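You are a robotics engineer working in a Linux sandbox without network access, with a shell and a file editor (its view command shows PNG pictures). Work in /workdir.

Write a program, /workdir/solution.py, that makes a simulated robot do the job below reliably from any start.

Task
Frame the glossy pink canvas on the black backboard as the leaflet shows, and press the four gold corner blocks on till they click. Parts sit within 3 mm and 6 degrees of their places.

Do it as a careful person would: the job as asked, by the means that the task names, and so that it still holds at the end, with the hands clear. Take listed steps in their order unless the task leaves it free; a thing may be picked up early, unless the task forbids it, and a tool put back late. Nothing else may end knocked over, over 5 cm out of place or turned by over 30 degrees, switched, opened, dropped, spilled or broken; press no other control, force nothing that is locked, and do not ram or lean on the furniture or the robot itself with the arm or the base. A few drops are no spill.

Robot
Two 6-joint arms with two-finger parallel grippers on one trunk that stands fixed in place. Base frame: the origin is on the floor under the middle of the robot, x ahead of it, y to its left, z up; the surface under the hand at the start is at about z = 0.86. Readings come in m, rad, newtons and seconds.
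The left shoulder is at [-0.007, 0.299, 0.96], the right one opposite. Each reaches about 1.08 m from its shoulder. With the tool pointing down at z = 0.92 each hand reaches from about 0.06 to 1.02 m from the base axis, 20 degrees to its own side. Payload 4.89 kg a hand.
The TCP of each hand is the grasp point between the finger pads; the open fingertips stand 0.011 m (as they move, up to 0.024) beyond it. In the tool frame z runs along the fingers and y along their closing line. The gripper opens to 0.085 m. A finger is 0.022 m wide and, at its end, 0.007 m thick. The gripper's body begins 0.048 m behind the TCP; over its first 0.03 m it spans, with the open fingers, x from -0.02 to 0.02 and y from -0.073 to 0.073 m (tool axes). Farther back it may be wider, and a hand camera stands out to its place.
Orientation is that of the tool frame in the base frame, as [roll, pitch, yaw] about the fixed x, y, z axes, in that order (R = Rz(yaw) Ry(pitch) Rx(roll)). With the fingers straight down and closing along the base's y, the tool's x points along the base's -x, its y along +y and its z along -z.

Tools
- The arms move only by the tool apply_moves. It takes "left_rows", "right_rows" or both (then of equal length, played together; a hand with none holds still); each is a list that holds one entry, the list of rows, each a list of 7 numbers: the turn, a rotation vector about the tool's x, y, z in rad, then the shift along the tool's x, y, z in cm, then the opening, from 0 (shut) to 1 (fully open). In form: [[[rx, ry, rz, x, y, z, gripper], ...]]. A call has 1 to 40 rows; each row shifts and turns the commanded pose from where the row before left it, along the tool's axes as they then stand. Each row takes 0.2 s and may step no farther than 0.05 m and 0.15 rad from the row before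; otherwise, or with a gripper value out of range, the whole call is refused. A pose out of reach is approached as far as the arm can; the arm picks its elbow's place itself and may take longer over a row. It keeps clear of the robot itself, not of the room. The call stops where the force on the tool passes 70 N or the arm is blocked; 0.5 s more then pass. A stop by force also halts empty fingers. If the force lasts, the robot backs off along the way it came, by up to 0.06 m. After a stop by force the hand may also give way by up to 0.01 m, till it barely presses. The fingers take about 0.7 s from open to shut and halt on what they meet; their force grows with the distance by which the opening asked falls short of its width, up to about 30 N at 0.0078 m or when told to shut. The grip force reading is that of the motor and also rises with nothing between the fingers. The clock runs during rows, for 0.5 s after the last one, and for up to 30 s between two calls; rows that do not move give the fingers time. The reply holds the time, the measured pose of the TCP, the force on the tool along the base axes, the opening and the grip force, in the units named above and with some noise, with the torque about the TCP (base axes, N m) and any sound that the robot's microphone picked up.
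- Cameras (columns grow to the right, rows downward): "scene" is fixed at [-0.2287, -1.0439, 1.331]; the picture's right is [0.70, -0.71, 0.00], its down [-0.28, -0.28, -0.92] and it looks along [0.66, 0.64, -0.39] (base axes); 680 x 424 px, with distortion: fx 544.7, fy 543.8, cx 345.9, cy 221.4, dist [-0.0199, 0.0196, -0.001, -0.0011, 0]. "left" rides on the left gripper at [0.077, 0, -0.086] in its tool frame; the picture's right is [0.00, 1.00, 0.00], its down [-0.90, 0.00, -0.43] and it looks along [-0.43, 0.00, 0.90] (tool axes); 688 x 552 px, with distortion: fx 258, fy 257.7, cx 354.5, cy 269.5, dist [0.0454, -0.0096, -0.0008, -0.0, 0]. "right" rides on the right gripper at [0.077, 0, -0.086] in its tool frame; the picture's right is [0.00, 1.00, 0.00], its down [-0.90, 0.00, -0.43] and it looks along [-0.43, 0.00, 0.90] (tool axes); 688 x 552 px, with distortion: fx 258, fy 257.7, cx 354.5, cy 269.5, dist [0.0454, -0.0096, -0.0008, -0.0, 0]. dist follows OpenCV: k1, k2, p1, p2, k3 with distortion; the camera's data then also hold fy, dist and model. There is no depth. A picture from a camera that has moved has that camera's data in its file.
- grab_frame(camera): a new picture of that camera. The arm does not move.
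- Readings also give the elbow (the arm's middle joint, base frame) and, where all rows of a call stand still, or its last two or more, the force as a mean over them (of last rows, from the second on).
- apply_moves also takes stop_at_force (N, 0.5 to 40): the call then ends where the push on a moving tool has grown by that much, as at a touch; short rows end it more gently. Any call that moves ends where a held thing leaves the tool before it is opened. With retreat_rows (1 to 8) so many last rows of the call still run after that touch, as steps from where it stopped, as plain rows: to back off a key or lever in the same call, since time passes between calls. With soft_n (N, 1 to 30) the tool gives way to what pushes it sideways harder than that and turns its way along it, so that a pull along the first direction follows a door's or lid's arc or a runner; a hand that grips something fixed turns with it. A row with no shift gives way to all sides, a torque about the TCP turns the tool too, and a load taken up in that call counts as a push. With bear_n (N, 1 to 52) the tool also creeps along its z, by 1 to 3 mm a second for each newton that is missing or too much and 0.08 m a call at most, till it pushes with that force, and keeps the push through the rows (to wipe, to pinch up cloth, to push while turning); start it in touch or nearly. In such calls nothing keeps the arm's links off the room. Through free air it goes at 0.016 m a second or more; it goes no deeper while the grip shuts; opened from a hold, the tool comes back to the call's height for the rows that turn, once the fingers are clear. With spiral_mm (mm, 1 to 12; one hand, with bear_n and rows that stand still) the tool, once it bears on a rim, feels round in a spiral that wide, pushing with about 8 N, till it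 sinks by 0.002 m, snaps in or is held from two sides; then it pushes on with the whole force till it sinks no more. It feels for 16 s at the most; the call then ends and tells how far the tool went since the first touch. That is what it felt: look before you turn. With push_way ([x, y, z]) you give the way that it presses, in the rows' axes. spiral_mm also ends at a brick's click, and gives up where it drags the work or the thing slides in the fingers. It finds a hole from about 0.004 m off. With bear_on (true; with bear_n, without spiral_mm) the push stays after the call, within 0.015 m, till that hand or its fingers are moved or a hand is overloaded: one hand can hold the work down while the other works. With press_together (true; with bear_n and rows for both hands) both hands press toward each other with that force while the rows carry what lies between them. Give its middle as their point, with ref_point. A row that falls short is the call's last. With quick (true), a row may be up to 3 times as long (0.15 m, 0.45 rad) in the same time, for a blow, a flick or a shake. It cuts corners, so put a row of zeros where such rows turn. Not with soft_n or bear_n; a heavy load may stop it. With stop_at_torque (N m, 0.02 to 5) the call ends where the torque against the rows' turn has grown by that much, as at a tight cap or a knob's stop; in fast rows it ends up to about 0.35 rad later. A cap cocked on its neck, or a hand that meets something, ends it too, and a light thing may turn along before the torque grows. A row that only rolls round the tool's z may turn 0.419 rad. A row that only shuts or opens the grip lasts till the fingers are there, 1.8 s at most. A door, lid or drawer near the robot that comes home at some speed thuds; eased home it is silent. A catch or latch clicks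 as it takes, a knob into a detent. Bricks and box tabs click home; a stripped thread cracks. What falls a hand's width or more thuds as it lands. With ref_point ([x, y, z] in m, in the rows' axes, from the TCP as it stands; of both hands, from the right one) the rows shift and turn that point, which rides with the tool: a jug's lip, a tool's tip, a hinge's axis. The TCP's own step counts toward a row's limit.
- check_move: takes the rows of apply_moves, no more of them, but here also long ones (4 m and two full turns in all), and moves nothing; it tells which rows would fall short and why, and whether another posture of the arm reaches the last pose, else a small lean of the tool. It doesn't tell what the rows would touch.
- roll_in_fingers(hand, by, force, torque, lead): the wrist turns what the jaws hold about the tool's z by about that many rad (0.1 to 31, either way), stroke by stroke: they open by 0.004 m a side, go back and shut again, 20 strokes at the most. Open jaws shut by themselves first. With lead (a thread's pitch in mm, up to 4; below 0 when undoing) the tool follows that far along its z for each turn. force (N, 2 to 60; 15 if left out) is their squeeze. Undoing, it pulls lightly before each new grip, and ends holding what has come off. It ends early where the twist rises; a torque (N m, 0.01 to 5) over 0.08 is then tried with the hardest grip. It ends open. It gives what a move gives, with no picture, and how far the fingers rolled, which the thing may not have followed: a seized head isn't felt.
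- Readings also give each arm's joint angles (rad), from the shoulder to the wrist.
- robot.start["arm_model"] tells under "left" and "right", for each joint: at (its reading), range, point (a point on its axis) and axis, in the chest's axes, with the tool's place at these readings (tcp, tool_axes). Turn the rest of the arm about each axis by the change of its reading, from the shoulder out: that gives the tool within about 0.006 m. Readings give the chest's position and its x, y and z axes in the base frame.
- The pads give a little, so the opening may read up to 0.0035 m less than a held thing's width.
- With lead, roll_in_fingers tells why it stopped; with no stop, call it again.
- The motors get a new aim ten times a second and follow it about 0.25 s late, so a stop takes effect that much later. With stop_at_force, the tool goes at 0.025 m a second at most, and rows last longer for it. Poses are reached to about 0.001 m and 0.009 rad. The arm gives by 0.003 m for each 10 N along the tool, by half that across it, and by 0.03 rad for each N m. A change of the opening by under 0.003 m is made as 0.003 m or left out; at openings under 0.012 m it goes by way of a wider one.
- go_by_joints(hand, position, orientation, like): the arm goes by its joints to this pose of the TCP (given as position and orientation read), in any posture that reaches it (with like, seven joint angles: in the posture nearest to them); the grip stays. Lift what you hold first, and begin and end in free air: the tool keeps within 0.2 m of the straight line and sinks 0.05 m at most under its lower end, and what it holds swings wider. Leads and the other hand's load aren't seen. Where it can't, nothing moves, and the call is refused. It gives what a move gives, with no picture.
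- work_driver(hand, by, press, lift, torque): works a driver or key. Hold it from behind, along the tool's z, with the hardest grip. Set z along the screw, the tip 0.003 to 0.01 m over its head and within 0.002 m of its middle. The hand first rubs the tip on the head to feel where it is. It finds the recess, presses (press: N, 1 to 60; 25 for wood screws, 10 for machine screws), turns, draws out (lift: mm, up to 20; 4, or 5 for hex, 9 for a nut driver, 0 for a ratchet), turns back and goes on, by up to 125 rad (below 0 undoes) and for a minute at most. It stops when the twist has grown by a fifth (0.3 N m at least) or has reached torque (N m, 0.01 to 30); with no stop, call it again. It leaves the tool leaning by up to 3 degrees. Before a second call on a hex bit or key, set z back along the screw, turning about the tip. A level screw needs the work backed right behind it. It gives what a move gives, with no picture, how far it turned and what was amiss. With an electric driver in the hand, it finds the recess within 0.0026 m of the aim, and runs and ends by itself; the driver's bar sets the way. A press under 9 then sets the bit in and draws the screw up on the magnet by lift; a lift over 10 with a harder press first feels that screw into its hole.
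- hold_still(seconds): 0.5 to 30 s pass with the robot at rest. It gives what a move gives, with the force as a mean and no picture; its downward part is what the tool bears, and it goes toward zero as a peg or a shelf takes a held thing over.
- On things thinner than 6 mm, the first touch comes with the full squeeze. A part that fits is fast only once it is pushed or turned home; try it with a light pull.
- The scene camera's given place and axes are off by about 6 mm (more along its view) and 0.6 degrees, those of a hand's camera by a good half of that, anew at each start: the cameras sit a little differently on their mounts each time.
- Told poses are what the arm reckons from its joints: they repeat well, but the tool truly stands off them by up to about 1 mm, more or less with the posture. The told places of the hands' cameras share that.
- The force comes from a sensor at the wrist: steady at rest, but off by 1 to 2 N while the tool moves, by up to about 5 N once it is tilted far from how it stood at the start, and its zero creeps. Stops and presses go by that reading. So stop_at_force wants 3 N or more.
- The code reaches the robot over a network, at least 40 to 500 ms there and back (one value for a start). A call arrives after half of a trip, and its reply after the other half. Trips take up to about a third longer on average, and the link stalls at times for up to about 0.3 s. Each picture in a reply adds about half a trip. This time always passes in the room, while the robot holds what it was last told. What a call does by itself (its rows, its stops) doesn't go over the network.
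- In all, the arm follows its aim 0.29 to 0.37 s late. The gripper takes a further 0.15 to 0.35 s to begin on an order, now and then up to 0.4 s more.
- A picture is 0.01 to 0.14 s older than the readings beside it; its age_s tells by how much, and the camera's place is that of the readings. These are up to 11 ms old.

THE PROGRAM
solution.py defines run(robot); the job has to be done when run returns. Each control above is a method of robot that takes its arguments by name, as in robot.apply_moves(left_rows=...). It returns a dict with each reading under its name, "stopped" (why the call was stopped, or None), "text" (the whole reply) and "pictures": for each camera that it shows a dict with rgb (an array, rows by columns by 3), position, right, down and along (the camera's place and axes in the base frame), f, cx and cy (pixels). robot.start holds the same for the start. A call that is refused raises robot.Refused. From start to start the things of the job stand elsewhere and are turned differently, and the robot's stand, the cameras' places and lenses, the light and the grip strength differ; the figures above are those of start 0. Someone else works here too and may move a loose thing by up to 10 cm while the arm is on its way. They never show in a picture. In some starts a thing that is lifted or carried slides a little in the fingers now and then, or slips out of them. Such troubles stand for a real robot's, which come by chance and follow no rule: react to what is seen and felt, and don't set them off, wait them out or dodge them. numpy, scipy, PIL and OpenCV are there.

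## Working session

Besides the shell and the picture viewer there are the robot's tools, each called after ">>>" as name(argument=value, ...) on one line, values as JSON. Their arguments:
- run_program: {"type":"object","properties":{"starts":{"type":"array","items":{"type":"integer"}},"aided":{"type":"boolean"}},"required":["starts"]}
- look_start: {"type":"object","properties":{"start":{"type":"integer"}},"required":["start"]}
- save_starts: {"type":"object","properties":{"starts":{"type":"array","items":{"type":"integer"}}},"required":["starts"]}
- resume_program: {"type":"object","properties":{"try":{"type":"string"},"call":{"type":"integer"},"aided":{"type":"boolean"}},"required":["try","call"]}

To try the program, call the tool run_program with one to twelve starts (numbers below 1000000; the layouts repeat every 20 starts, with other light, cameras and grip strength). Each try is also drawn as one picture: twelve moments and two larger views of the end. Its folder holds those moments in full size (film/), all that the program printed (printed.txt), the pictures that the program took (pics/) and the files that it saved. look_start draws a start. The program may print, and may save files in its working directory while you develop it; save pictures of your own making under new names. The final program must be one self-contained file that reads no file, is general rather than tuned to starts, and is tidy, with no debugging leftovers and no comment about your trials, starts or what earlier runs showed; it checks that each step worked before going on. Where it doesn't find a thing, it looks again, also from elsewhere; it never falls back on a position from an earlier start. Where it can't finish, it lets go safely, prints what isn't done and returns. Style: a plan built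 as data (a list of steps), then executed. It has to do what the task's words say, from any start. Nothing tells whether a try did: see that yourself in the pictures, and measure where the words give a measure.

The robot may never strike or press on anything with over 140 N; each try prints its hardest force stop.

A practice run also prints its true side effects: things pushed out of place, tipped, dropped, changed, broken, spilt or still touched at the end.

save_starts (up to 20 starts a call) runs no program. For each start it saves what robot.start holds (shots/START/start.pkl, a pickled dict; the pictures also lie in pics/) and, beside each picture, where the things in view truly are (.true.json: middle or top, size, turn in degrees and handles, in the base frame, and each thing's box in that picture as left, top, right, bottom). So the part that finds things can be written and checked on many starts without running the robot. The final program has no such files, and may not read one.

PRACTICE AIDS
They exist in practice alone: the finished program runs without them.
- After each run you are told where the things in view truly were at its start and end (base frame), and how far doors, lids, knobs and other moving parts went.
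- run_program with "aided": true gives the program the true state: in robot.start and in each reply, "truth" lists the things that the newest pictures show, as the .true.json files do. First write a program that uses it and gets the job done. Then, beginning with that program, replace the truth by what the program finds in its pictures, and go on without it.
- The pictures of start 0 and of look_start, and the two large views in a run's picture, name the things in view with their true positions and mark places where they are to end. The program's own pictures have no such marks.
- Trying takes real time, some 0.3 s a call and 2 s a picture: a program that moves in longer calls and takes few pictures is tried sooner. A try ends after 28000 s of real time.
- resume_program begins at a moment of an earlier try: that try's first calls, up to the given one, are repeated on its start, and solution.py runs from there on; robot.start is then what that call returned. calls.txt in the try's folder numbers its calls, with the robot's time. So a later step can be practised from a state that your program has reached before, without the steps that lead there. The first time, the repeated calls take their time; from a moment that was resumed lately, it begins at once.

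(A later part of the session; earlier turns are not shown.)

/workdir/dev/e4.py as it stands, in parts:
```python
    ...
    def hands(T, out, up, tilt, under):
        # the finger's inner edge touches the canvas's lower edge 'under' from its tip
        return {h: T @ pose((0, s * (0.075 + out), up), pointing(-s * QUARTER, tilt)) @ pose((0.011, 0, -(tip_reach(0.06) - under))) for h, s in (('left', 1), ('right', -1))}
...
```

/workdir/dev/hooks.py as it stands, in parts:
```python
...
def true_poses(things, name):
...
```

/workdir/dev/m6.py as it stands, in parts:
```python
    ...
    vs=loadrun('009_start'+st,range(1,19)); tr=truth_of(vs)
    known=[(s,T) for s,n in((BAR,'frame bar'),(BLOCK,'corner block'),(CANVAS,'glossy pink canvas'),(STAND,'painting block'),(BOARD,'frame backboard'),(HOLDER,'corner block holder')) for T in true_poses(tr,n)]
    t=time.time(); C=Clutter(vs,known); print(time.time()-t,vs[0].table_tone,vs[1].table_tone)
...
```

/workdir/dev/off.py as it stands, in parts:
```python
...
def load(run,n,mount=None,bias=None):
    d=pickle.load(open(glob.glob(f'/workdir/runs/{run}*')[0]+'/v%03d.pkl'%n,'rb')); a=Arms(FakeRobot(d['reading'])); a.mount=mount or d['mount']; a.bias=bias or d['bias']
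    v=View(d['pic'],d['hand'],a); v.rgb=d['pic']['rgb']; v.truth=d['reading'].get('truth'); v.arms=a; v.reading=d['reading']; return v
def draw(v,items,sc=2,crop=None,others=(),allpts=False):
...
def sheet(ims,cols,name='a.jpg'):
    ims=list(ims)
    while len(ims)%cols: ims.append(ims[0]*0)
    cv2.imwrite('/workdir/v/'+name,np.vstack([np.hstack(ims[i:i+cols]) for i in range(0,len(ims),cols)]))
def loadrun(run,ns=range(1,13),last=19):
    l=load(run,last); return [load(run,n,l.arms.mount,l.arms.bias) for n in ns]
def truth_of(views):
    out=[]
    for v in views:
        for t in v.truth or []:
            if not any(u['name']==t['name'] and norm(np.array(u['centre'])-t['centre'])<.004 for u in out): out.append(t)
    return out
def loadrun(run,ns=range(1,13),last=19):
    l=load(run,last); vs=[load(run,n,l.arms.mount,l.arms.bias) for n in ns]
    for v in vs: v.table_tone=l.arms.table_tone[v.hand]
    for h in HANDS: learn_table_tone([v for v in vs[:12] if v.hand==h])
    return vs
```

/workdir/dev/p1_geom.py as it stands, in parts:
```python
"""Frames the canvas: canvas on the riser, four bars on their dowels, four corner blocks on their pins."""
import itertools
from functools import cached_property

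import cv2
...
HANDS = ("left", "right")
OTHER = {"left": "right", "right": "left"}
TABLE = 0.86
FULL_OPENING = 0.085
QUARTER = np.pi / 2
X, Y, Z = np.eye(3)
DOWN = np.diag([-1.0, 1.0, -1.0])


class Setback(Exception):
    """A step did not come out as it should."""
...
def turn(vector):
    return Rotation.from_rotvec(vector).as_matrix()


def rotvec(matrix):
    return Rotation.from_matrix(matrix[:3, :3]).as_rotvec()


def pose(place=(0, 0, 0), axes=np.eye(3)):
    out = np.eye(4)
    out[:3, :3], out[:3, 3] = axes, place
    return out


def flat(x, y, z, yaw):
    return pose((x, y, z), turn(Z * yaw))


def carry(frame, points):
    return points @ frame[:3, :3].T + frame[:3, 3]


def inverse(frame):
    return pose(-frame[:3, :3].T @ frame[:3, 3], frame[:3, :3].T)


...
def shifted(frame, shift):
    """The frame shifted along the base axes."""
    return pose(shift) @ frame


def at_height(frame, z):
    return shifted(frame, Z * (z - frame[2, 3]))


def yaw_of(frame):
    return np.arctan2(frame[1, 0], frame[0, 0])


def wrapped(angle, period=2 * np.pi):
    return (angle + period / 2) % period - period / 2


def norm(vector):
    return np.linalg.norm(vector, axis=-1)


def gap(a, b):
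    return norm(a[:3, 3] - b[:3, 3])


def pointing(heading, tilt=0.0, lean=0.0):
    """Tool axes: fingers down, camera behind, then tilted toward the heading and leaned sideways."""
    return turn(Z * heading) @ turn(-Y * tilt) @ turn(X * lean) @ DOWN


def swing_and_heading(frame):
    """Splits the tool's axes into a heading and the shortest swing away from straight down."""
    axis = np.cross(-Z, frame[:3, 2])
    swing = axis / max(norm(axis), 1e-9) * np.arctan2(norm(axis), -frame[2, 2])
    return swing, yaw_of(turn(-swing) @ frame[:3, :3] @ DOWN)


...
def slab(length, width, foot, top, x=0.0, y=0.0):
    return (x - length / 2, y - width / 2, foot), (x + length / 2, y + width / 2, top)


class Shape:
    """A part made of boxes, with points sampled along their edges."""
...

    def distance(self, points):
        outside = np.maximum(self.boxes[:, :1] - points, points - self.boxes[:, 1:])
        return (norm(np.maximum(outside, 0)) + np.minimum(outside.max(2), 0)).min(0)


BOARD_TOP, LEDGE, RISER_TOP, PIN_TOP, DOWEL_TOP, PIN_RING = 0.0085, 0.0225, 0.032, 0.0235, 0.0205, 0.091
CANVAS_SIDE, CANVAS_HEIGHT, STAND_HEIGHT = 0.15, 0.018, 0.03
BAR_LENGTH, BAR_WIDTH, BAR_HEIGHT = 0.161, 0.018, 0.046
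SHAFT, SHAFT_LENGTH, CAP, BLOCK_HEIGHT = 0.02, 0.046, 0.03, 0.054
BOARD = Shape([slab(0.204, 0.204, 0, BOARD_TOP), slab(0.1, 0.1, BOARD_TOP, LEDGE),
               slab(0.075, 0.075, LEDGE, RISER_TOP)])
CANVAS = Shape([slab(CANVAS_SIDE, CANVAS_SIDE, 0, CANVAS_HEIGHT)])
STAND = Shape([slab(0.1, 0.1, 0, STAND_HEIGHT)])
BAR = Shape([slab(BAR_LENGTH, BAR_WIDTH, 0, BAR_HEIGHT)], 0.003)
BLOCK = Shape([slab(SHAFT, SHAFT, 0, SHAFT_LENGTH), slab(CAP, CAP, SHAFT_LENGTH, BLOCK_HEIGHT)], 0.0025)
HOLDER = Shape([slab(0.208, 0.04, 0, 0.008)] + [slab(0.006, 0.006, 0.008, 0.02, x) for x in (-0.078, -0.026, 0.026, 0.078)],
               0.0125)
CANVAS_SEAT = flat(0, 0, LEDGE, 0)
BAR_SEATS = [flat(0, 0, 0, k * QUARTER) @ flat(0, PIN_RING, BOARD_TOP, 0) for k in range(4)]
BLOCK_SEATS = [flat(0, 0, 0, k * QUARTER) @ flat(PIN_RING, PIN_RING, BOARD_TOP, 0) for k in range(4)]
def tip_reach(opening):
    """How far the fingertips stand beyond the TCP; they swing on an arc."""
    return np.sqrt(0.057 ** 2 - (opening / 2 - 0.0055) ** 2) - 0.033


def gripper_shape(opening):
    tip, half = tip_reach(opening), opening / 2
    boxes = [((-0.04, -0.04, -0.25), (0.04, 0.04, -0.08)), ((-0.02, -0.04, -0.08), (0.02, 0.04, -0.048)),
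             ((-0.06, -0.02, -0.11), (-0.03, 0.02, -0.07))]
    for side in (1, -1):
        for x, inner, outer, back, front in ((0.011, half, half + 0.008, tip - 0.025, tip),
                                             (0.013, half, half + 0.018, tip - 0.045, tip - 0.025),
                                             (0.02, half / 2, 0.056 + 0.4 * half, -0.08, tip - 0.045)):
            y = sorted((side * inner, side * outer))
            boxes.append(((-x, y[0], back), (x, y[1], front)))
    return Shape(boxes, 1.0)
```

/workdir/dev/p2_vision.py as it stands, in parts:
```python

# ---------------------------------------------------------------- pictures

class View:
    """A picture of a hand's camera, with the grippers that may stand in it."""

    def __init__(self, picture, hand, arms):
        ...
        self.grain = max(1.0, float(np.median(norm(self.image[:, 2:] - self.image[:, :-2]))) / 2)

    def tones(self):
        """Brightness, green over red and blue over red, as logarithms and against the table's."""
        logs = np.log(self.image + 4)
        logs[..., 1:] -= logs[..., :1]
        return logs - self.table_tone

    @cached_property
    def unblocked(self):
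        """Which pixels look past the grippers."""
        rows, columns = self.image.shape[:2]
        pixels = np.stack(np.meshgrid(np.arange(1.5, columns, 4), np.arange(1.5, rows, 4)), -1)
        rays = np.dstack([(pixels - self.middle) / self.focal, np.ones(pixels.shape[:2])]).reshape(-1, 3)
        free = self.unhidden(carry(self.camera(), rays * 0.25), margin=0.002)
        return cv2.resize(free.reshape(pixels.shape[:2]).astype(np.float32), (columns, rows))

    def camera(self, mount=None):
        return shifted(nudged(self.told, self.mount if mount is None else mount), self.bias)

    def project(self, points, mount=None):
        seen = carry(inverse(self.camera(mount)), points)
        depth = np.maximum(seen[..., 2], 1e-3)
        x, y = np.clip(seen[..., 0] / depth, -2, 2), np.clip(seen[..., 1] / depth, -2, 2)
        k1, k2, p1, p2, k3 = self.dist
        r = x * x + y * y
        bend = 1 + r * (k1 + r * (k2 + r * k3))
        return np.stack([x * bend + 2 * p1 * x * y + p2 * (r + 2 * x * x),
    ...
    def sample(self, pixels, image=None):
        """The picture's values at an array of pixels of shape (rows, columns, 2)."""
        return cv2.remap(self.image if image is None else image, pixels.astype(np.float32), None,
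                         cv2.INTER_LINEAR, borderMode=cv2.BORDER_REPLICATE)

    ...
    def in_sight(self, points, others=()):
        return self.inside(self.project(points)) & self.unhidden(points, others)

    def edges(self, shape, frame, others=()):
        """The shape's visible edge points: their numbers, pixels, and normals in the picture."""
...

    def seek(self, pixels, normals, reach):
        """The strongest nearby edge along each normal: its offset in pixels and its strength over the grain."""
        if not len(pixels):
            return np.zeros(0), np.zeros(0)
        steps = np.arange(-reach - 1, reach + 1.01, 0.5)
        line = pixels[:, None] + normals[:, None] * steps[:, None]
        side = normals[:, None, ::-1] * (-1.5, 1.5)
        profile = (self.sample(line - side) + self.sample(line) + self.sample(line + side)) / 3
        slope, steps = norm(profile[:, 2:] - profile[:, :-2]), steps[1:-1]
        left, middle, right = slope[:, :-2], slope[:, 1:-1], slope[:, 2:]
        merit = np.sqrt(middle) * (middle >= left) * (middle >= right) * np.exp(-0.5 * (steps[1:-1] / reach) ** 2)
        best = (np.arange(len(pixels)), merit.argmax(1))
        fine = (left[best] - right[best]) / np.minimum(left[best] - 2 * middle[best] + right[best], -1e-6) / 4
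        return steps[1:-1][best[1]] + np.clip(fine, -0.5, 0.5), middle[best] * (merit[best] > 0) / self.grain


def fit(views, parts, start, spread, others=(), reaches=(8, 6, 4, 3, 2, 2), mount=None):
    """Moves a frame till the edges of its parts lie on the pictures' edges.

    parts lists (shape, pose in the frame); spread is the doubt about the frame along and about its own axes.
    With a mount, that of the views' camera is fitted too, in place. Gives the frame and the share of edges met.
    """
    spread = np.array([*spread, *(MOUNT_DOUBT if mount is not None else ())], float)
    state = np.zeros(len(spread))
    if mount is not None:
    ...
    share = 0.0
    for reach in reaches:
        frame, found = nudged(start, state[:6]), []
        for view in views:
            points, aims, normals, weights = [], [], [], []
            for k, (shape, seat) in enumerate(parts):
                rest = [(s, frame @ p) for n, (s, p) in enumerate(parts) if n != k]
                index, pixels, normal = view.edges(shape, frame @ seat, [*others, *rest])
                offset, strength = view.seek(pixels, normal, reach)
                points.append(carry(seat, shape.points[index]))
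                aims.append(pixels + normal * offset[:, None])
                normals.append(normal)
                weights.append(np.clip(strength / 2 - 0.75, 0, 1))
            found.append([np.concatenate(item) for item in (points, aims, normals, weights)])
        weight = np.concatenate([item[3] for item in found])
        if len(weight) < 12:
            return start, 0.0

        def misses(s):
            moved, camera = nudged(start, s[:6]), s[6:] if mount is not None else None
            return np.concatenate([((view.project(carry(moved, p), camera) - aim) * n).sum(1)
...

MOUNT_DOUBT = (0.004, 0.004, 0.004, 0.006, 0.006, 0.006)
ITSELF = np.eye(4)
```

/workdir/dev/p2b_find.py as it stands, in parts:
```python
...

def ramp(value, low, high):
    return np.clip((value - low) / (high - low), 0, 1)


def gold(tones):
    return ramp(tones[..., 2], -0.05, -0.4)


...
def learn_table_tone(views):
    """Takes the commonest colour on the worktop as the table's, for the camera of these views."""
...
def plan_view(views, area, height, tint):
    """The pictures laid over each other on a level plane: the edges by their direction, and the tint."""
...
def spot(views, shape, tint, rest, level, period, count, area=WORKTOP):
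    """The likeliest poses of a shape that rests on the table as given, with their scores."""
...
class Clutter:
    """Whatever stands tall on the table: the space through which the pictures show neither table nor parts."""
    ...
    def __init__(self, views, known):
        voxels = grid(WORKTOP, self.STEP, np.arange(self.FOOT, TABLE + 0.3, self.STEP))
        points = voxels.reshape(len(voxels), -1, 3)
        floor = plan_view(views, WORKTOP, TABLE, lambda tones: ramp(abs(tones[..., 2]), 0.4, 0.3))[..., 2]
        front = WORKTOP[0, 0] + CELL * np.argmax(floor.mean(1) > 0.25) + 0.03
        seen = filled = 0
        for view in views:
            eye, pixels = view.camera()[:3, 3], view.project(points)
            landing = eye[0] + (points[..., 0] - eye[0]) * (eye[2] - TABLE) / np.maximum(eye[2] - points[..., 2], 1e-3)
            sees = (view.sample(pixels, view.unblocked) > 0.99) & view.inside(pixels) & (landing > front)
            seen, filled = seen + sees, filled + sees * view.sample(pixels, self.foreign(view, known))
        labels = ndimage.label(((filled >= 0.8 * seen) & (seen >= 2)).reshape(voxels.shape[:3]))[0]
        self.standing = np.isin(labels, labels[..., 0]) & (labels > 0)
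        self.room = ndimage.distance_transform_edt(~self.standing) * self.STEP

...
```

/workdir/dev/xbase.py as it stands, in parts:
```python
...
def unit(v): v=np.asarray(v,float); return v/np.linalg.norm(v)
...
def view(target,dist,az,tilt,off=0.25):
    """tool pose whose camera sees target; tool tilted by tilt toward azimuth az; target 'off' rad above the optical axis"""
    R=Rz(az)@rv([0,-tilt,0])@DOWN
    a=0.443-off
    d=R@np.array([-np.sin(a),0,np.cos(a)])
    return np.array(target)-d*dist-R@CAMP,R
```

View /workdir/v/a.jpg

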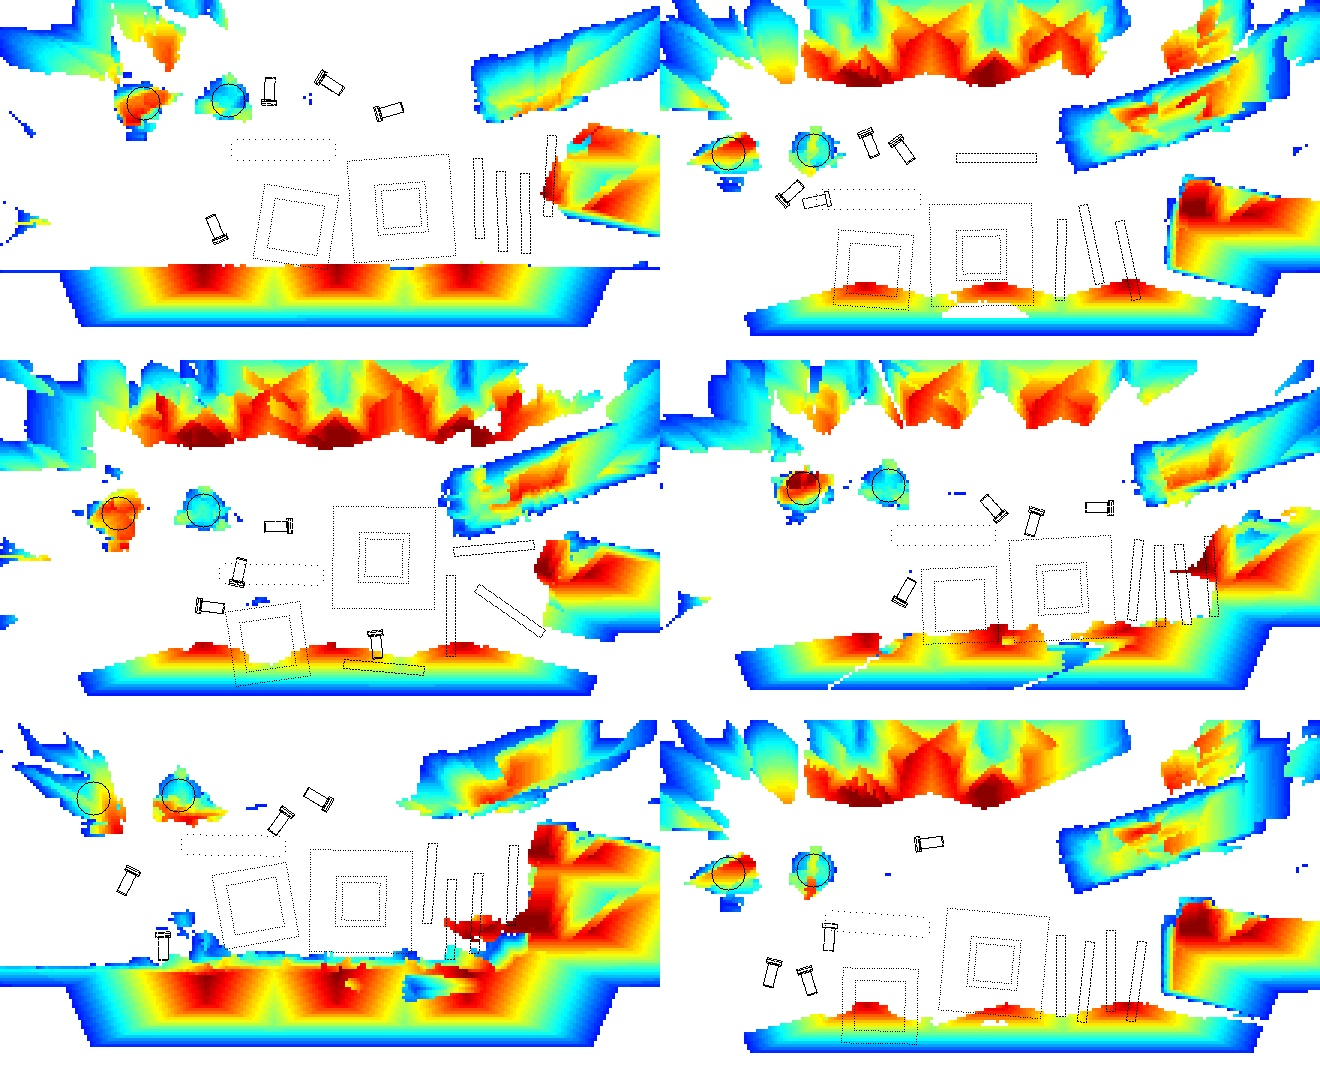

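```bash
cd /workdir; python3 - <<'E'
s=open('dev/p2b_find.py').read()
s=s.replace("lambda tones: ramp(abs(tones[..., 2]), 0.4, 0.3))","lambda tones: (abs(tones) < (0.35, 0.1, 0.25)).all(-1))")
open('dev/p2b_find.py','w').write(s)
E
cat > dev/m8.py <<'E'
exec(open('/workdir/dev/off.py').read())
LY=pose((0,0,.013),turn(Y*np.radians(84)))@pose((0,0,-.0285))
K=[('frame backboard',BOARD,black,ITSELF,BOARD_TOP,QUARTER,3),('glossy pink canvas',CANVAS,pink,pose((0,0,.03)),.048,QUARTER,3),('frame bar',BAR,brown,ITSELF,.046,np.pi,7),('corner block',BLOCK,gold,LY,.021,2*np.pi,7),('corner block holder',HOLDER,pale,ITSELF,.008,np.pi,3)]
for st in sys.argv[1:]:
    vs=loadrun('009_start'+st); tr=truth_of(vs); print('== start',st)
    for name,shape,tint,rest,level,period,n in K:
        t=time.time(); c=spot(vs,shape,tint,rest,level,period,n); t1=time.time()-t; tp=true_poses(tr,name); out=[]
        for T,s in c:
            mid=shape.boxes.mean((0,1)); best=sorted(vs,key=lambda v:norm(v.camera()[:2,3]-T[:2,3]))[:5]
            F,sh=fit(best,[(shape,ITSELF)],T,(.004,.004,.001,.005,.005,.03) if shape is not BLOCK else (.003,.004,.004,.05,.1,.1),reaches=(4,3,2,2))
            U=min(tp,key=lambda U:norm(carry(U,mid)-carry(F,mid))); d=norm(carry(U,mid)-carry(F,mid))
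            ang=np.degrees(np.arccos(np.clip(U[:3,2]@F[:3,2],-1,1))) if shape is BLOCK else np.degrees(wrapped(yaw_of(U)-yaw_of(F),period))
            out.append('%.2f/%.2f'%(s,sh)+('(%.1f,%.0f)'%(d*1000,ang) if d<.02 else '[X]'))
        print('%-8s %.1fs %.1fs'%(name[-8:],t1,time.time()-t-t1),*out)
E
python3 dev/m8.py 6 8 13 3 11 17
```

```text
== start 6
ackboard 1.9s 0.1s 1.47/0.89(1.4,0) 0.77/0.47[X] 0.73/0.38[X]
k canvas 1.3s 0.1s 1.37/0.85(0.8,-0) 0.93/0.28[X] 0.83/0.19[X]
rame bar 1.8s 0.2s 1.28/0.88(0.8,0) 1.19/0.75(1.3,0) 1.17/0.87(1.1,-0) 1.04/0.91(1.9,0) 0.64/0.52[X] 0.63/0.42[X] 0.60/0.41[X]
er block 2.4s 0.2s 1.24/0.75(1.6,2) 1.05/0.76(1.7,0) 1.01/0.78(0.8,1) 0.92/0.72(9.2,71) 0.54/0.50[X] 0.53/0.53[X] 0.52/0.43[X]
k holder 2.6s 0.1s 1.51/0.83(0.9,0) 0.55/0.48[X] 0.53/0.61[X]
== start 8
ackboard 1.7s 0.1s 1.52/0.81(1.8,0) 0.88/0.46[X] 0.83/0.46[X]
k canvas 1.2s 0.1s 1.47/0.87(1.1,-0) 0.83/0.35[X] 0.80/0.42[X]
rame bar 1.7s 0.2s 1.21/0.96(1.9,0) 1.17/0.91(2.1,-0) 1.14/0.51[X] 1.09/0.44[X] 1.07/0.83(1.8,0) 0.97/0.95(2.4,-0) 0.83/0.50[X]
er block 2.3s 0.2s 1.18/0.76(0.7,2) 1.11/0.83(15.3,123) 0.98/0.61(17.8,173) 0.96/0.65(14.1,179) 0.96/0.38[X] 0.84/0.38[X] 0.83/0.27[X]
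k holder 2.6s 0.1s 1.47/0.71(1.2,0) 0.75/0.50[X] 0.73/0.55[X]
== start 13
ackboard 1.7s 0.1s 1.51/0.84(0.8,-0) 0.74/0.30[X] 0.73/0.29[X]
k canvas 1.2s 0.1s 1.26/0.77(0.7,-0) 0.81/0.29[X] 0.80/0.30[X]
rame bar 1.8s 0.2s 1.10/0.77(1.9,0) 1.10/0.68(1.4,1) 1.06/0.79(1.3,0) 0.94/0.66(1.4,0) 0.91/0.27[X] 0.82/0.25[X] 0.80/0.50(19.6,-0)
er block 2.5s 0.2s 1.19/0.77(1.4,1) 1.04/0.84(0.9,2) 0.98/0.81(2.8,0) 0.79/0.45[X] 0.59/0.35[X] 0.55/0.29[X] 0.53/0.38[X]
k holder 2.7s 0.1s 1.27/0.63(1.1,0) 1.13/0.53[X] 0.77/0.54[X]
== start 3
ackboard 1.8s 0.1s 1.45/0.91(0.4,0) 0.77/0.42[X] 0.73/0.44[X]
k canvas 1.2s 0.1s 1.39/0.81(0.2,0) 0.94/0.66[X] 0.80/0.25[X]
rame bar 1.7s 0.2s 1.20/0.83(2.1,0) 1.15/0.92(2.1,0) 1.14/0.93(1.8,0) 0.94/0.89(1.2,0) 0.77/0.55(17.8,0) 0.65/0.42[X] 0.62/0.48[X]
er block 2.4s 0.2s 1.14/0.77(2.7,1) 1.10/0.80(1.2,1) 1.02/0.80(0.6,0) 0.86/0.76(2.3,1) 0.55/0.50[X] 0.50/0.48[X] 0.49/0.48[X]
k holder 2.6s 0.1s 1.51/0.69(0.6,-0) 1.17/0.37[X] 1.13/0.34[X]
== start 11
ackboard 1.8s 0.1s 1.47/0.82(0.9,0) 0.84/0.43[X] 0.79/0.48[X]
k canvas 1.3s 0.1s 1.32/0.78(1.1,1) 0.80/0.29[X] 0.71/0.18[X]
rame bar 1.8s 0.2s 1.13/0.95(1.1,-0) 1.12/0.81(2.3,-0) 1.11/0.89(1.3,-0) 1.10/0.95(1.0,-0) 0.86/0.66(19.3,0) 0.72/0.44[X] 0.64/0.50[X]
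er block 2.4s 0.2s 1.07/0.77(2.1,1) 1.04/0.81(3.4,2) 1.01/0.80(3.4,0) 0.77/0.74(3.1,3) 0.70/0.35[X] 0.55/0.25[X] 0.54/0.47[X]
k holder 2.5s 0.1s 1.55/0.77(1.1,0) 0.81/0.47[X] 0.81/0.46[X]
== start 17
ackboard 1.6s 0.1s 1.38/0.82(0.3,-0) 0.84/0.49[X] 0.71/0.34[X]
k canvas 1.1s 0.1s 1.28/0.85(1.5,0) 0.96/0.48[X] 0.78/0.43[X]
rame bar 1.6s 0.2s 1.26/0.91(0.5,0) 1.21/0.95(0.1,-0) 1.17/0.95(0.7,-0) 1.14/0.47[X] 1.11/0.45[X] 1.10/0.95(0.4,-0) 0.89/0.46[X]
er block 2.2s 0.2s 1.06/0.84(1.5,1) 0.99/0.74(12.9,104) 0.95/0.34[X] 0.89/0.84(1.2,1) 0.84/0.30[X] 0.82/0.41[X] 0.81/0.39[X]
k holder 2.5s 0.1s 1.53/0.75(1.2,0) 0.73/0.49[X] 0.69/0.50[X]
```

```bash
cd /workdir; cat > dev/m9.py <<'E'
exec(open('/workdir/dev/off.py').read())
ims=[]
for st,c in (('8',(.52,.37)),('17',(.44,.38)),('13',(.36,-.1)),('6',(.74,.06))):
    vs=loadrun('009_start'+st); tp=true_poses(truth_of(vs),'corner block'); area=np.array([np.array(c)-.11,np.array(c)+.11])
    p=plan_view(vs,area,TABLE+.021,gold)[:110,:110]; E=p[...,0]+1j*p[...,1]
    a=np.repeat((p[...,2:]*255).astype(np.uint8),3,2); b=cv2.cvtColor(np.stack([np.angle(E)%(2*np.pi)*90/np.pi,abs(E)*0+200,abs(E)*255],-1).astype(np.uint8),cv2.COLOR_HSV2BGR)
    a,b=[cv2.resize(x,None,fx=3,fy=3) for x in (a,b)]
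    for T in tp:
        for q in carry(T,BLOCK.points)[::2]: cv2.circle(a,tuple(int(x) for x in ((q[:2]-area[0])/.002*3+1)[::-1]),0,(0,0,255),-1)
    best=sorted(vs,key=lambda v:norm(v.camera()[:2,3]-c))[:2]
    ims+=[a,b]+[draw(v,[],2,((*c,.87),165,165)) for v in best]
sheet(ims,4)
E
python3 dev/m9.py
```

```text
(no output)
```

View /workdir/v/a.jpg

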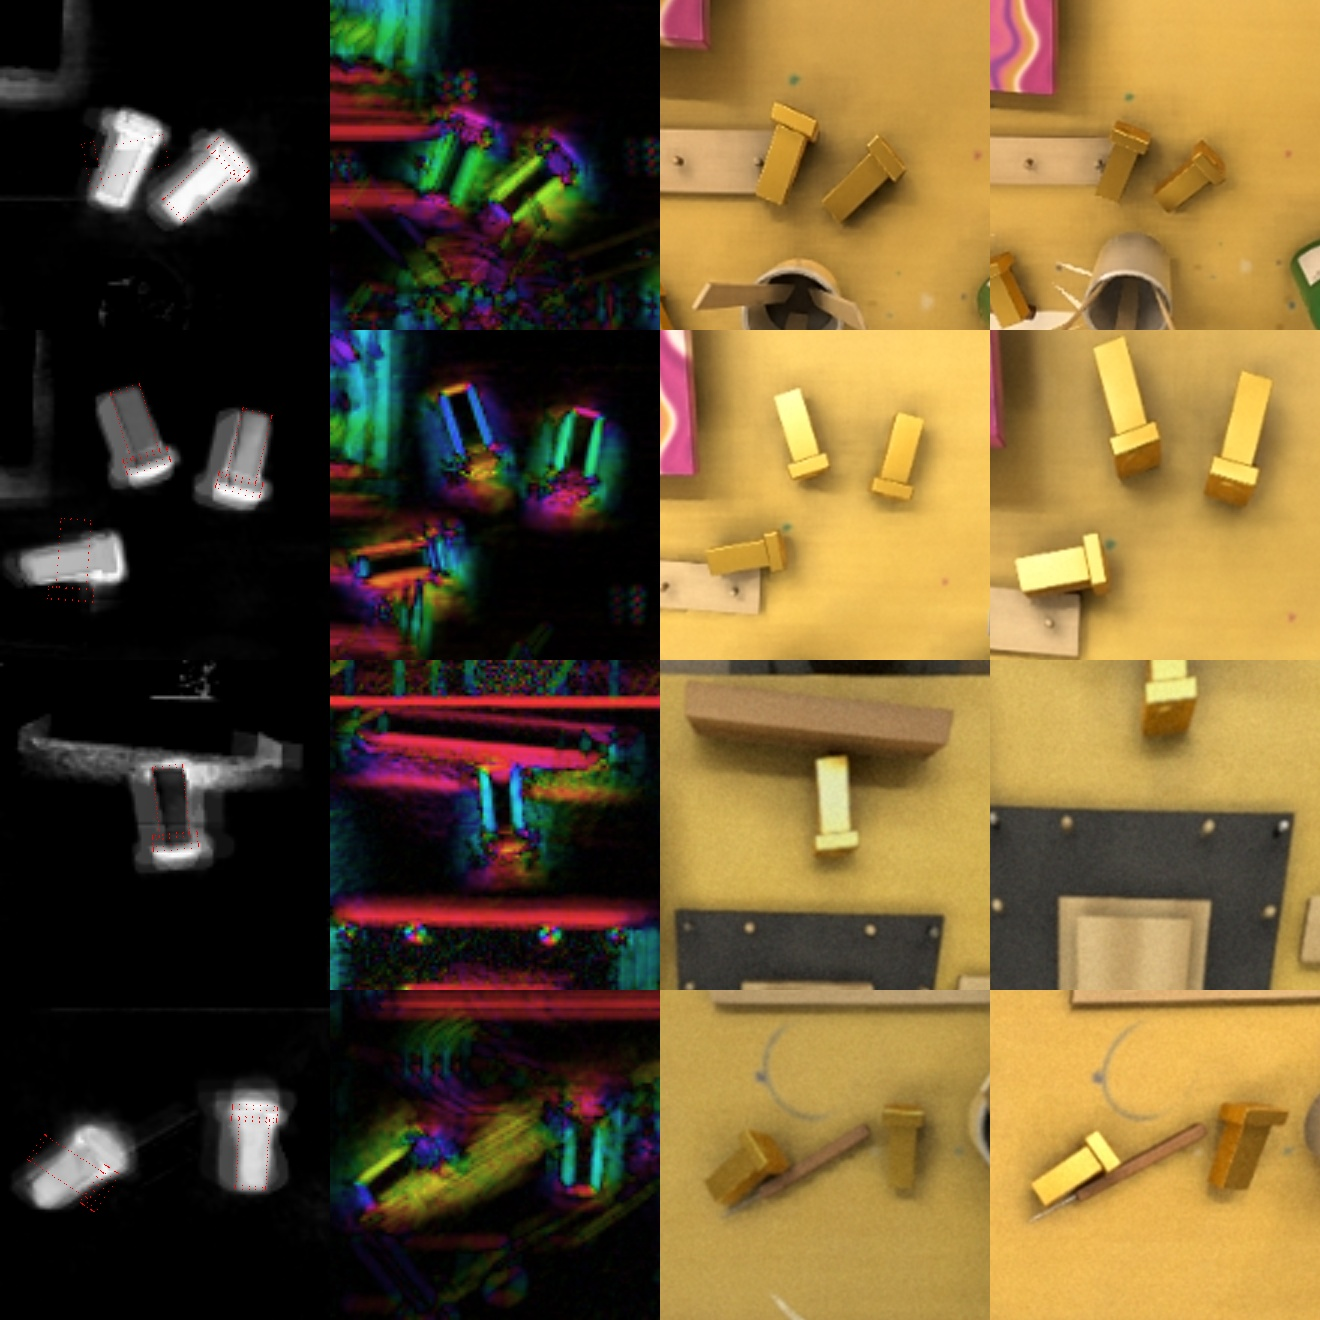

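```bash
cd /workdir; python3 - <<'E'
s=open('dev/p2b_find.py').read()
s=s.replace('''    return ramp(tones[..., 2], -0.05, -0.4)
''','''    glare = ramp(tones[..., 0], 0, 0.08) * ramp(tones[..., 1], 0.05, 0.12) * ramp(tones[..., 2], 0.8, 0.6)
    return np.maximum(ramp(tones[..., 2], -0.05, -0.4), glare)
''')
open('dev/p2b_find.py','w').write(s)
s=open('dev/p2_vision.py').read()
a=s.index('    def seek('); b=s.index('def fit(')
s=s[:a]+'''    def seek(self, pixels, normals, reach):
        """The strongest nearby edge across each normal: its offset in pixels and how surely it is one."""
        if not len(pixels):
            return np.zeros(0), np.zeros(0)
        steps = np.arange(-reach - 1, reach + 1.01, 0.5)
        line = pixels[:, None] + normals[:, None] * steps[:, None]
        side = normals[:, None, ::-1] * (-1.5, 1.5)
        before, after = self.sample(line - side), self.sample(line + side)
        profile = (before + self.sample(line) + after) / 3
        slope, steps = norm(profile[:, 2:] - profile[:, :-2]), steps[2:-2]
        left, middle, right = slope[:, :-2], slope[:, 1:-1], slope[:, 2:]
        askew = norm(after - before)[:, 2:-2] / 3 / np.maximum(middle, 1e-3)
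        sure = ramp(middle / self.grain, 1.5, 3.5) * ramp(askew, 0.5, 0.2) * (middle >= np.maximum(left, right))
        best = np.arange(len(pixels)), (sure * np.sqrt(middle) * np.exp(-0.5 * (steps / reach) ** 2)).argmax(1)
        fine = (left[best] - right[best]) / np.minimum(left[best] - 2 * middle[best] + right[best], -1e-6) / 4
        return steps[best[1]] + np.clip(fine, -0.5, 0.5), sure[best]


'''+s[b:]
s=s.replace("offset, strength = view.seek","offset, sure = view.seek").replace("weights.append(np.clip(strength / 2 - 0.75, 0, 1))","weights.append(sure)")
open('dev/p2_vision.py','w').write(s)
s=open('dev/p2b_find.py').read()
r='''def ramp(value, low, high):
    return np.clip((value - low) / (high - low), 0, 1)


'''
s=s.replace(r,''); open('dev/p2b_find.py','w').write(s)
s=open('dev/p1_geom.py').read(); s=s.replace("def gap(a, b):",r+"def gap(a, b):"); open('dev/p1_geom.py','w').write(s)
E
python3 dev/m8.py 6 8 13 3 11 17 | cut -c1-8,19-
```

```text
== start
ackboard 1.47/0.87(1.4,0) 0.77/0.39[X] 0.73/0.31[X]
k canvas 1.37/0.76(0.7,-0) 0.93/0.26[X] 0.83/0.15[X]
rame bar 1.28/0.83(0.8,0) 1.19/0.67(1.3,0) 1.17/0.82(1.2,-0) 1.04/0.84(1.9,0) 0.64/0.41[X] 0.63/0.26[X] 0.60/0.21[X]
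er block 1.24/0.57(2.2,2) 1.06/0.55(0.9,1) 1.05/0.62(2.5,1) 1.02/0.54(9.4,71) 0.54/0.41[X] 0.53/0.40[X] 0.52/0.32[X]
k holder 1.51/0.82(0.9,0) 0.55/0.47[X] 0.53/0.59[X]
== start
ackboard 1.52/0.79(1.7,0) 0.88/0.42[X] 0.83/0.40[X]
k canvas 1.47/0.79(1.0,-0) 0.83/0.32[X] 0.80/0.38[X]
rame bar 1.21/0.91(1.9,1) 1.17/0.89(2.1,-0) 1.14/0.46[X] 1.09/0.39[X] 1.07/0.79(1.8,0) 0.97/0.89(2.4,-0) 0.83/0.40[X]
er block 1.18/0.60(0.9,1) 1.13/0.66(15.3,123) 1.05/0.62(17.1,168) 0.99/0.46(15.5,176) 0.96/0.17[X] 0.84/0.22[X] 0.83/0.17[X]
k holder 1.47/0.65(1.2,0) 0.75/0.44[X] 0.73/0.48[X]
== start
ackboard 1.51/0.82(0.8,-0) 0.74/0.20[X] 0.73/0.20[X]
k canvas 1.26/0.70(0.7,-0) 0.81/0.23[X] 0.80/0.22[X]
rame bar 1.10/0.72(1.8,0) 1.10/0.62(1.3,1) 1.06/0.74(1.2,0) 0.94/0.57(1.5,0) 0.91/0.17[X] 0.82/0.16[X] 0.80/0.35(19.1,0)
er block 1.19/0.58(1.8,2) 1.07/0.62(2.5,1) 1.04/0.60(1.1,3) 0.97/0.66(3.1,0) 0.74/0.26[X] 0.55/0.23[X] 0.55/0.19[X]
k holder 1.27/0.57(1.3,0) 1.13/0.48[X] 0.77/0.45[X]
== start
ackboard 1.45/0.89(0.4,0) 0.77/0.36[X] 0.73/0.35[X]
k canvas 1.39/0.76(0.2,0) 0.94/0.54[X] 0.80/0.19[X]
rame bar 1.20/0.79(2.1,0) 1.15/0.88(2.2,0) 1.14/0.90(1.9,0) 0.94/0.85(1.2,0) 0.77/0.48(17.7,0) 0.65/0.29[X] 0.62/0.36[X]
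er block 1.13/0.55(2.1,1) 1.11/0.65(1.3,1) 1.07/0.59(0.8,0) 0.93/0.61(2.2,1) 0.75/0.19[X] 0.73/0.23[X] 0.72/0.21[X]
k holder 1.51/0.69(0.6,-0) 1.17/0.35[X] 1.13/0.32[X]
== start
ackboard 1.47/0.80(0.9,0) 0.84/0.35[X] 0.79/0.41[X]
k canvas 1.32/0.72(1.1,1) 0.80/0.22[X] 0.71/0.16[X]
rame bar 1.13/0.89(1.2,-0) 1.12/0.71(2.2,-0) 1.11/0.81(1.3,-0) 1.10/0.90(1.0,-0) 0.86/0.60(19.3,0) 0.72/0.30[X] 0.64/0.37[X]
er block 1.12/0.68(3.4,1) 1.07/0.58(2.2,2) 1.07/0.58(3.7,2) 0.90/0.62(3.0,3) 0.78/0.31[X] 0.78/0.20[X] 0.77/0.38[X]
k holder 1.55/0.75(1.1,0) 0.81/0.43[X] 0.81/0.40[X]
== start
ackboard 1.38/0.80(0.3,-0) 0.84/0.41[X] 0.71/0.39[X]
k canvas 1.28/0.75(1.5,0) 0.96/0.36[X] 0.78/0.33[X]
rame bar 1.26/0.88(0.5,0) 1.21/0.90(0.1,-0) 1.17/0.91(0.7,-0) 1.14/0.43[X] 1.11/0.42[X] 1.10/0.90(0.4,-0) 0.89/0.31[X]
er block 1.19/0.55(13.0,104) 1.13/0.72(1.6,1) 1.12/0.67(1.6,1) 0.95/0.14[X] 0.94/0.73(1.2,1) 0.84/0.16[X] 0.82/0.28[X]
k holder 1.53/0.73(1.2,0) 0.73/0.46[X] 0.69/0.42[X]
```

```bash
cd /workdir/dev; python3 - <<'E'
s=open('p1_geom.py').read()
s=s.replace('''def rotvec(matrix):''','''def unit(vector):
    return vector / norm(vector)


def rotvec(matrix):''')
s=s.replace('''    def distance(self, points):
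        outside''','''    @cached_property
    def skin(self):
        """Points all over the boxes' faces."""
        points = []
        for low, high in self.boxes:
            counts = np.ceil((high - low) / np.clip(min(high - low) / 2, 0.004, 0.016)).astype(int) + 1
            lattice = np.array(list(itertools.product(*map(np.linspace, low, high, counts))))
            points.append(lattice[((lattice == low) | (lattice == high)).any(1)])
        return np.concatenate(points)

    def distance(self, points):
        outside''')
a=s.index('def gripper_shape')
s=s[:a]+'''@lru_cache(maxsize=None)
def gripper_shape(opening):
    tip, half = tip_reach(opening), opening / 2
    boxes = [((-0.035, -0.035, -0.22), (0.035, 0.035, -0.08)), ((-0.02, -0.04, -0.08), (0.02, 0.04, -0.048)),
             ((-0.06, -0.02, -0.11), (-0.03, 0.02, -0.07))]
    for side in (1, -1):
        for x, inner, outer, back, front in ((0.011, half, half + 0.008, tip - 0.025, tip),
                                             (0.013, half, half + 0.018, tip - 0.045, tip - 0.025),
                                             (0.02, half / 2, half + 0.031, -0.045, tip - 0.045),
                                             (0.02, half / 2, 0.056 + 0.4 * half, -0.09, -0.045)):
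            y = sorted((side * inner, side * outer))
            boxes.append(((-x, y[0], back), (x, y[1], front)))
    return Shape(boxes, 1.0)


CAMERA = np.array([0.077, 0.0, -0.086])
CAMERA_CASE = Shape([(CAMERA - (0.04, 0.014, 0.03), CAMERA + 0.014)], 1.0)


def hand_points(opening):
    return np.concatenate([gripper_shape(opening).skin, CAMERA_CASE.skin])
'''
s=s.replace("import cached_property","import cached_property, lru_cache")
open('p1_geom.py','w').write(s)

s=open('p2_vision.py').read()
a=s.index('MOUNT_DOUBT = ')
s=s[:a].rstrip()+'''


def locate(views, parts, frame, pivot, doubt, others=(), wide=None):
    """Fits a frame whose doubt is given in the pivot's axes; with wide, it also tries poses that far off."""
    offset = inverse(pivot) @ frame
    parts = [(shape, offset @ seat) for shape, seat in parts]

    def promise(start):
        met = []
        for view, (shape, seat) in itertools.product(views, parts):
            miss, sure = view.seek(*view.edges(shape, start @ seat, others)[1:], 5)
            met.extend(sure * np.exp(-0.5 * (miss / 3) ** 2))
        return sum(met) / (len(met) + 10)

    best, share = fit(views, parts, pivot, doubt, others)
    if wide is not None:
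        changes = np.random.default_rng(0).triangular(-1, 0, 1, (800 // len(views), 6)) * wide
        for start in sorted((nudged(pivot, change) for change in changes), key=promise)[-10:]:
            rival, rival_share = fit(views, parts, start, np.maximum(doubt, np.array(wide) / 6), others)
            if rival_share > share + 0.04:
                best, share = rival, rival_share
    return best @ offset, share
'''
s=s.replace('''# ---------------------------------------------------------------- pictures
''','''# ---------------------------------------------------------------- pictures

MOUNT_DOUBT = (0.004, 0.004, 0.004, 0.006, 0.006, 0.006)

''')
open('p2_vision.py','w').write(s)
s=open('p1_geom.py').read()
s=s.replace("DOWN = np.diag([-1.0, 1.0, -1.0])\n","DOWN = np.diag([-1.0, 1.0, -1.0])\nITSELF = np.eye(4)\n")
s=s.replace('OTHER = {"left": "right", "right": "left"}\n','OTHER = {"left": "right", "right": "left"}\nSIDE = {"left": 1, "right": -1}\n')
open('p1_geom.py','w').write(s)
E
cat > p3_arms.py <<'E'


# ---------------------------------------------------------------- arms

class Arms:
    """Both arms, moved by poses in the base frame."""

    def __init__(self, robot):
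        self.robot, self.reading, self.snapped = robot, robot.start, False
        self.mount = {hand: np.zeros(6) for hand in HANDS}
        self.bias = {hand: np.zeros(3) for hand in HANDS}
        self.table_tone = {hand: np.zeros(3, np.float32) for hand in HANDS}
        self.grip = {hand: self.opening(hand) for hand in HANDS}

    def pose(self, hand):
        axes = Rotation.from_euler("xyz", self.reading[hand + "_orientation"]).as_matrix()
        return pose(self.reading[hand + "_position"] + self.bias[hand], axes)

    def opening(self, hand):
        return float(np.clip(self.reading[hand + "_opening"], 0, FULL_OPENING))

    def force(self, hand):
        return np.array(self.reading.get(hand + "_mean force", self.reading[hand + "_wrist_force"]))

    def look(self, hand):
        reply = self.robot.grab_frame(camera=hand)
        self.reading = {**self.reading, **reply}
        return View(reply["pictures"][hand], hand, self)

    def path(self, hand, goals, step):
        """Poses from the tool's through the goals; the heading never passes through the wrist's stop."""
        poses = [self.pose(hand)]
        for goal in goals:
            here = poses[-1]
            (swing, heading), (last_swing, last_heading) = swing_and_heading(here), swing_and_heading(goal)
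            angle = np.hypot(norm(last_swing - swing), last_heading - heading)
            count = int(max(gap(here, goal) / step, angle / 0.12)) + 1
            for t in np.arange(1, count + 1) / count:
                axes = turn(swing + t * (last_swing - swing)) @ pointing(heading + t * (last_heading - heading))
                poses.append(pose(here[:3, 3] + t * (goal[:3, 3] - here[:3, 3]), axes))
        return poses

    def rows(self, hand, poses):
        steps = [inverse(a) @ b for a, b in zip(poses, poses[1:])]
        opening = min(1.0, self.grip[hand] / FULL_OPENING)
        return [[*map(float, rotvec(s)), *map(float, s[:3, 3] * 100), opening] for s in steps]

    def play(self, paths, rest=0, **options):
        """Runs the paths together; gives the reason of a stop. Only a move that feels its way may stop."""
        count = max(map(len, paths.values())) + rest
        rows = {hand: self.rows(hand, poses + poses[-1:] * (count - len(poses))) for hand, poses in paths.items()}
        for first in range(0, count - 1, 40):
            try:
                self.reading = self.robot.apply_moves(
                    **{hand + "_rows": [rows[hand][first:first + 40]] for hand in rows}, **options)
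            except self.robot.Refused as refusal:
                raise Setback(f"a move was refused ({refusal})") from refusal
            self.snapped |= any(sound in str(self.reading.get("heard")) for sound in ("snap", "click"))
            if self.reading["stopped"] and not options:
                raise Setback(self.reading["stopped"])
            if self.reading["stopped"]:
                return self.reading["stopped"]
        return None

    def move(self, hand, *goals, step=0.04, **options):
        return self.play({hand: self.path(hand, goals, step)}, **options)

    def move_both(self, goals, step=0.04, **options):
        return self.play({hand: self.path(hand, [goal], step) for hand, goal in goals.items()}, **options)

    def feel(self, hand, goal, force=5):
        """Goes slowly toward the goal till it is there or touches; gives the way that is left."""
        self.move(hand, goal, step=0.003, stop_at_force=force)
        return gap(self.pose(hand), goal)

    def bear(self, hand, force, **options):
        self.play({hand: [self.pose(hand)]}, rest=10, bear_n=force, **options)

    def back_off(self, hand, distance):
        self.move(hand, self.pose(hand) @ pose(-Z * distance), step=0.015)

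    def set_grip(self, hand, opening):
        self.grip[hand] = opening
        self.play({hand: [self.pose(hand)]}, rest=1)
        return self.opening(hand)


def eye_on(target, distance, heading, tilt=0.0, above=0.2):
    """The tool's pose at which its camera sees the target at that distance, a little above the picture's middle."""
    axes = pointing(heading, tilt)
    sight = np.array([-np.sin(0.443 - above), 0, np.cos(0.443 - above)])
    return pose(target - axes @ (CAMERA + sight * distance), axes)
E
cat > p4_job.py <<'E'


# ---------------------------------------------------------------- parts and holds

@dataclass(frozen=True, eq=False)
class Hold:
    """A way to grip a part, in its frame: the line along the pads, the way in, the fingertips' place, the width."""
    line: np.ndarray
    way: np.ndarray
    tips: np.ndarray
    width: float
    sets: bool
    reluctance: float = 0.0

    def tool(self, flip):
        line = self.line * flip
        return pose(self.tips - self.way * tip_reach(self.width), np.array([line, np.cross(self.way, line), self.way]).T)


@dataclass(frozen=True, eq=False)
class Kind:
    """A kind of part: its look, the ways it rests (pose, height of its top, turn that repeats it) and its holds."""
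    name: str
    shape: Shape
    tint: Callable
    count: int
    rests: tuple
    doubt: tuple = (0.004, 0.004, 0.0007, 0.005, 0.005, 0.04)
    holds: tuple = ()


@dataclass(eq=False)
class Part:
    kind: Kind
    pose: np.ndarray

    @property
    def pivot(self):
        return pose(carry(self.pose, self.kind.shape.points.mean(0)))


BLOCK_LYING = pose(Z * 0.013, turn(Y * np.radians(84))) @ pose(-Z * 0.028)
CANVASES = Kind("canvas", CANVAS, pink, 1, ((pose(Z * STAND_HEIGHT), STAND_HEIGHT + CANVAS_HEIGHT, QUARTER),))
BARS = Kind("bar", BAR, brown, 4, ((ITSELF, BAR_HEIGHT, np.pi),),
            holds=tuple(Hold(X, -Z, np.array([x, 0, BAR_HEIGHT - 0.012]), BAR_WIDTH, True, (x / 0.015) ** 2)
                        for x in (0, -0.015, 0.015, -0.03, 0.03)))
BLOCKS = Kind("corner block", BLOCK, gold, 4, ((BLOCK_LYING, 0.021, 2 * np.pi),), (0.004, 0.004, 0.003, 0.1, 0.1, 0.1),
              (*(Hold(Z, way, Z * z + way * 0.002, SHAFT, False, abs(z - 0.021) * 100)
                 for way in (X, Y, -X, -Y) for z in (0.021, 0.016, 0.011, 0.025)),
               *(Hold(line, -Z, Z * (SHAFT_LENGTH - 0.003), CAP, True) for line in (X, Y))))
HOLDERS = Kind("holder", HOLDER, pale, 1, ((ITSELF, 0.008, np.pi),))
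STANDS = Kind("painting block", STAND, pale, 1, ((ITSELF, STAND_HEIGHT, QUARTER),))

HEADING_LIMIT = 2.1
IN_HAND_DOUBT, IN_HAND_SLIDE = (0.003, 0.0015, 0.002, 0.008, 0.03, 0.008), (0.025, 0, 0.01, 0, 0.5, 0)
BOARD_DOUBT = (0.005, 0.005, 0.002, 0.008, 0.008, 0.03)
SEEN = 0.45


def squared_to(frame, yaw=0.0):
    """The frame of a square thing, turned by quarter turns as near to that yaw as it gets."""
    return frame @ flat(0, 0, 0, wrapped(yaw_of(frame) - yaw, QUARTER) - (yaw_of(frame) - yaw))


def levelled(frame):
    return flat(*frame[:3, 3], yaw_of(frame))


def nearest_views(views, frame, count):
    seeing = [view for view in views if view.in_sight(frame[None, :3, 3])[0]] or views
    return sorted(seeing, key=lambda view: gap(view.camera(), frame))[:count]


def grips(part):
    """The tool's poses that grip a resting part from above, each with its hold and a reluctance to use it."""
    for hold in part.kind.holds:
        if (part.pose[:3, :3] @ hold.way)[2] > -0.65:
            continue
        leans = (0,) if hold.sets else (0, -0.15, 0.15, -0.3, 0.3)
        for flip, tilt, lean in itertools.product((1, -1), (0, -0.2, 0.2, -0.4, 0.4), leans):
            line = part.pose[:3, :3] @ hold.line * flip
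            heading = np.arctan2(line[1], line[0])
            if abs(heading) < HEADING_LIMIT and (hold.width != CAP or not tilt):
                axes = pointing(heading, np.arcsin(line[2]) + tilt, lean)
                tips = carry(part.pose, hold.tips) + Z * 0.011 * abs(tilt) * hold.sets
                reluctance = hold.reluctance + (tilt / 0.2) ** 2 + (lean / 0.12) ** 2 + (heading / 2) ** 2
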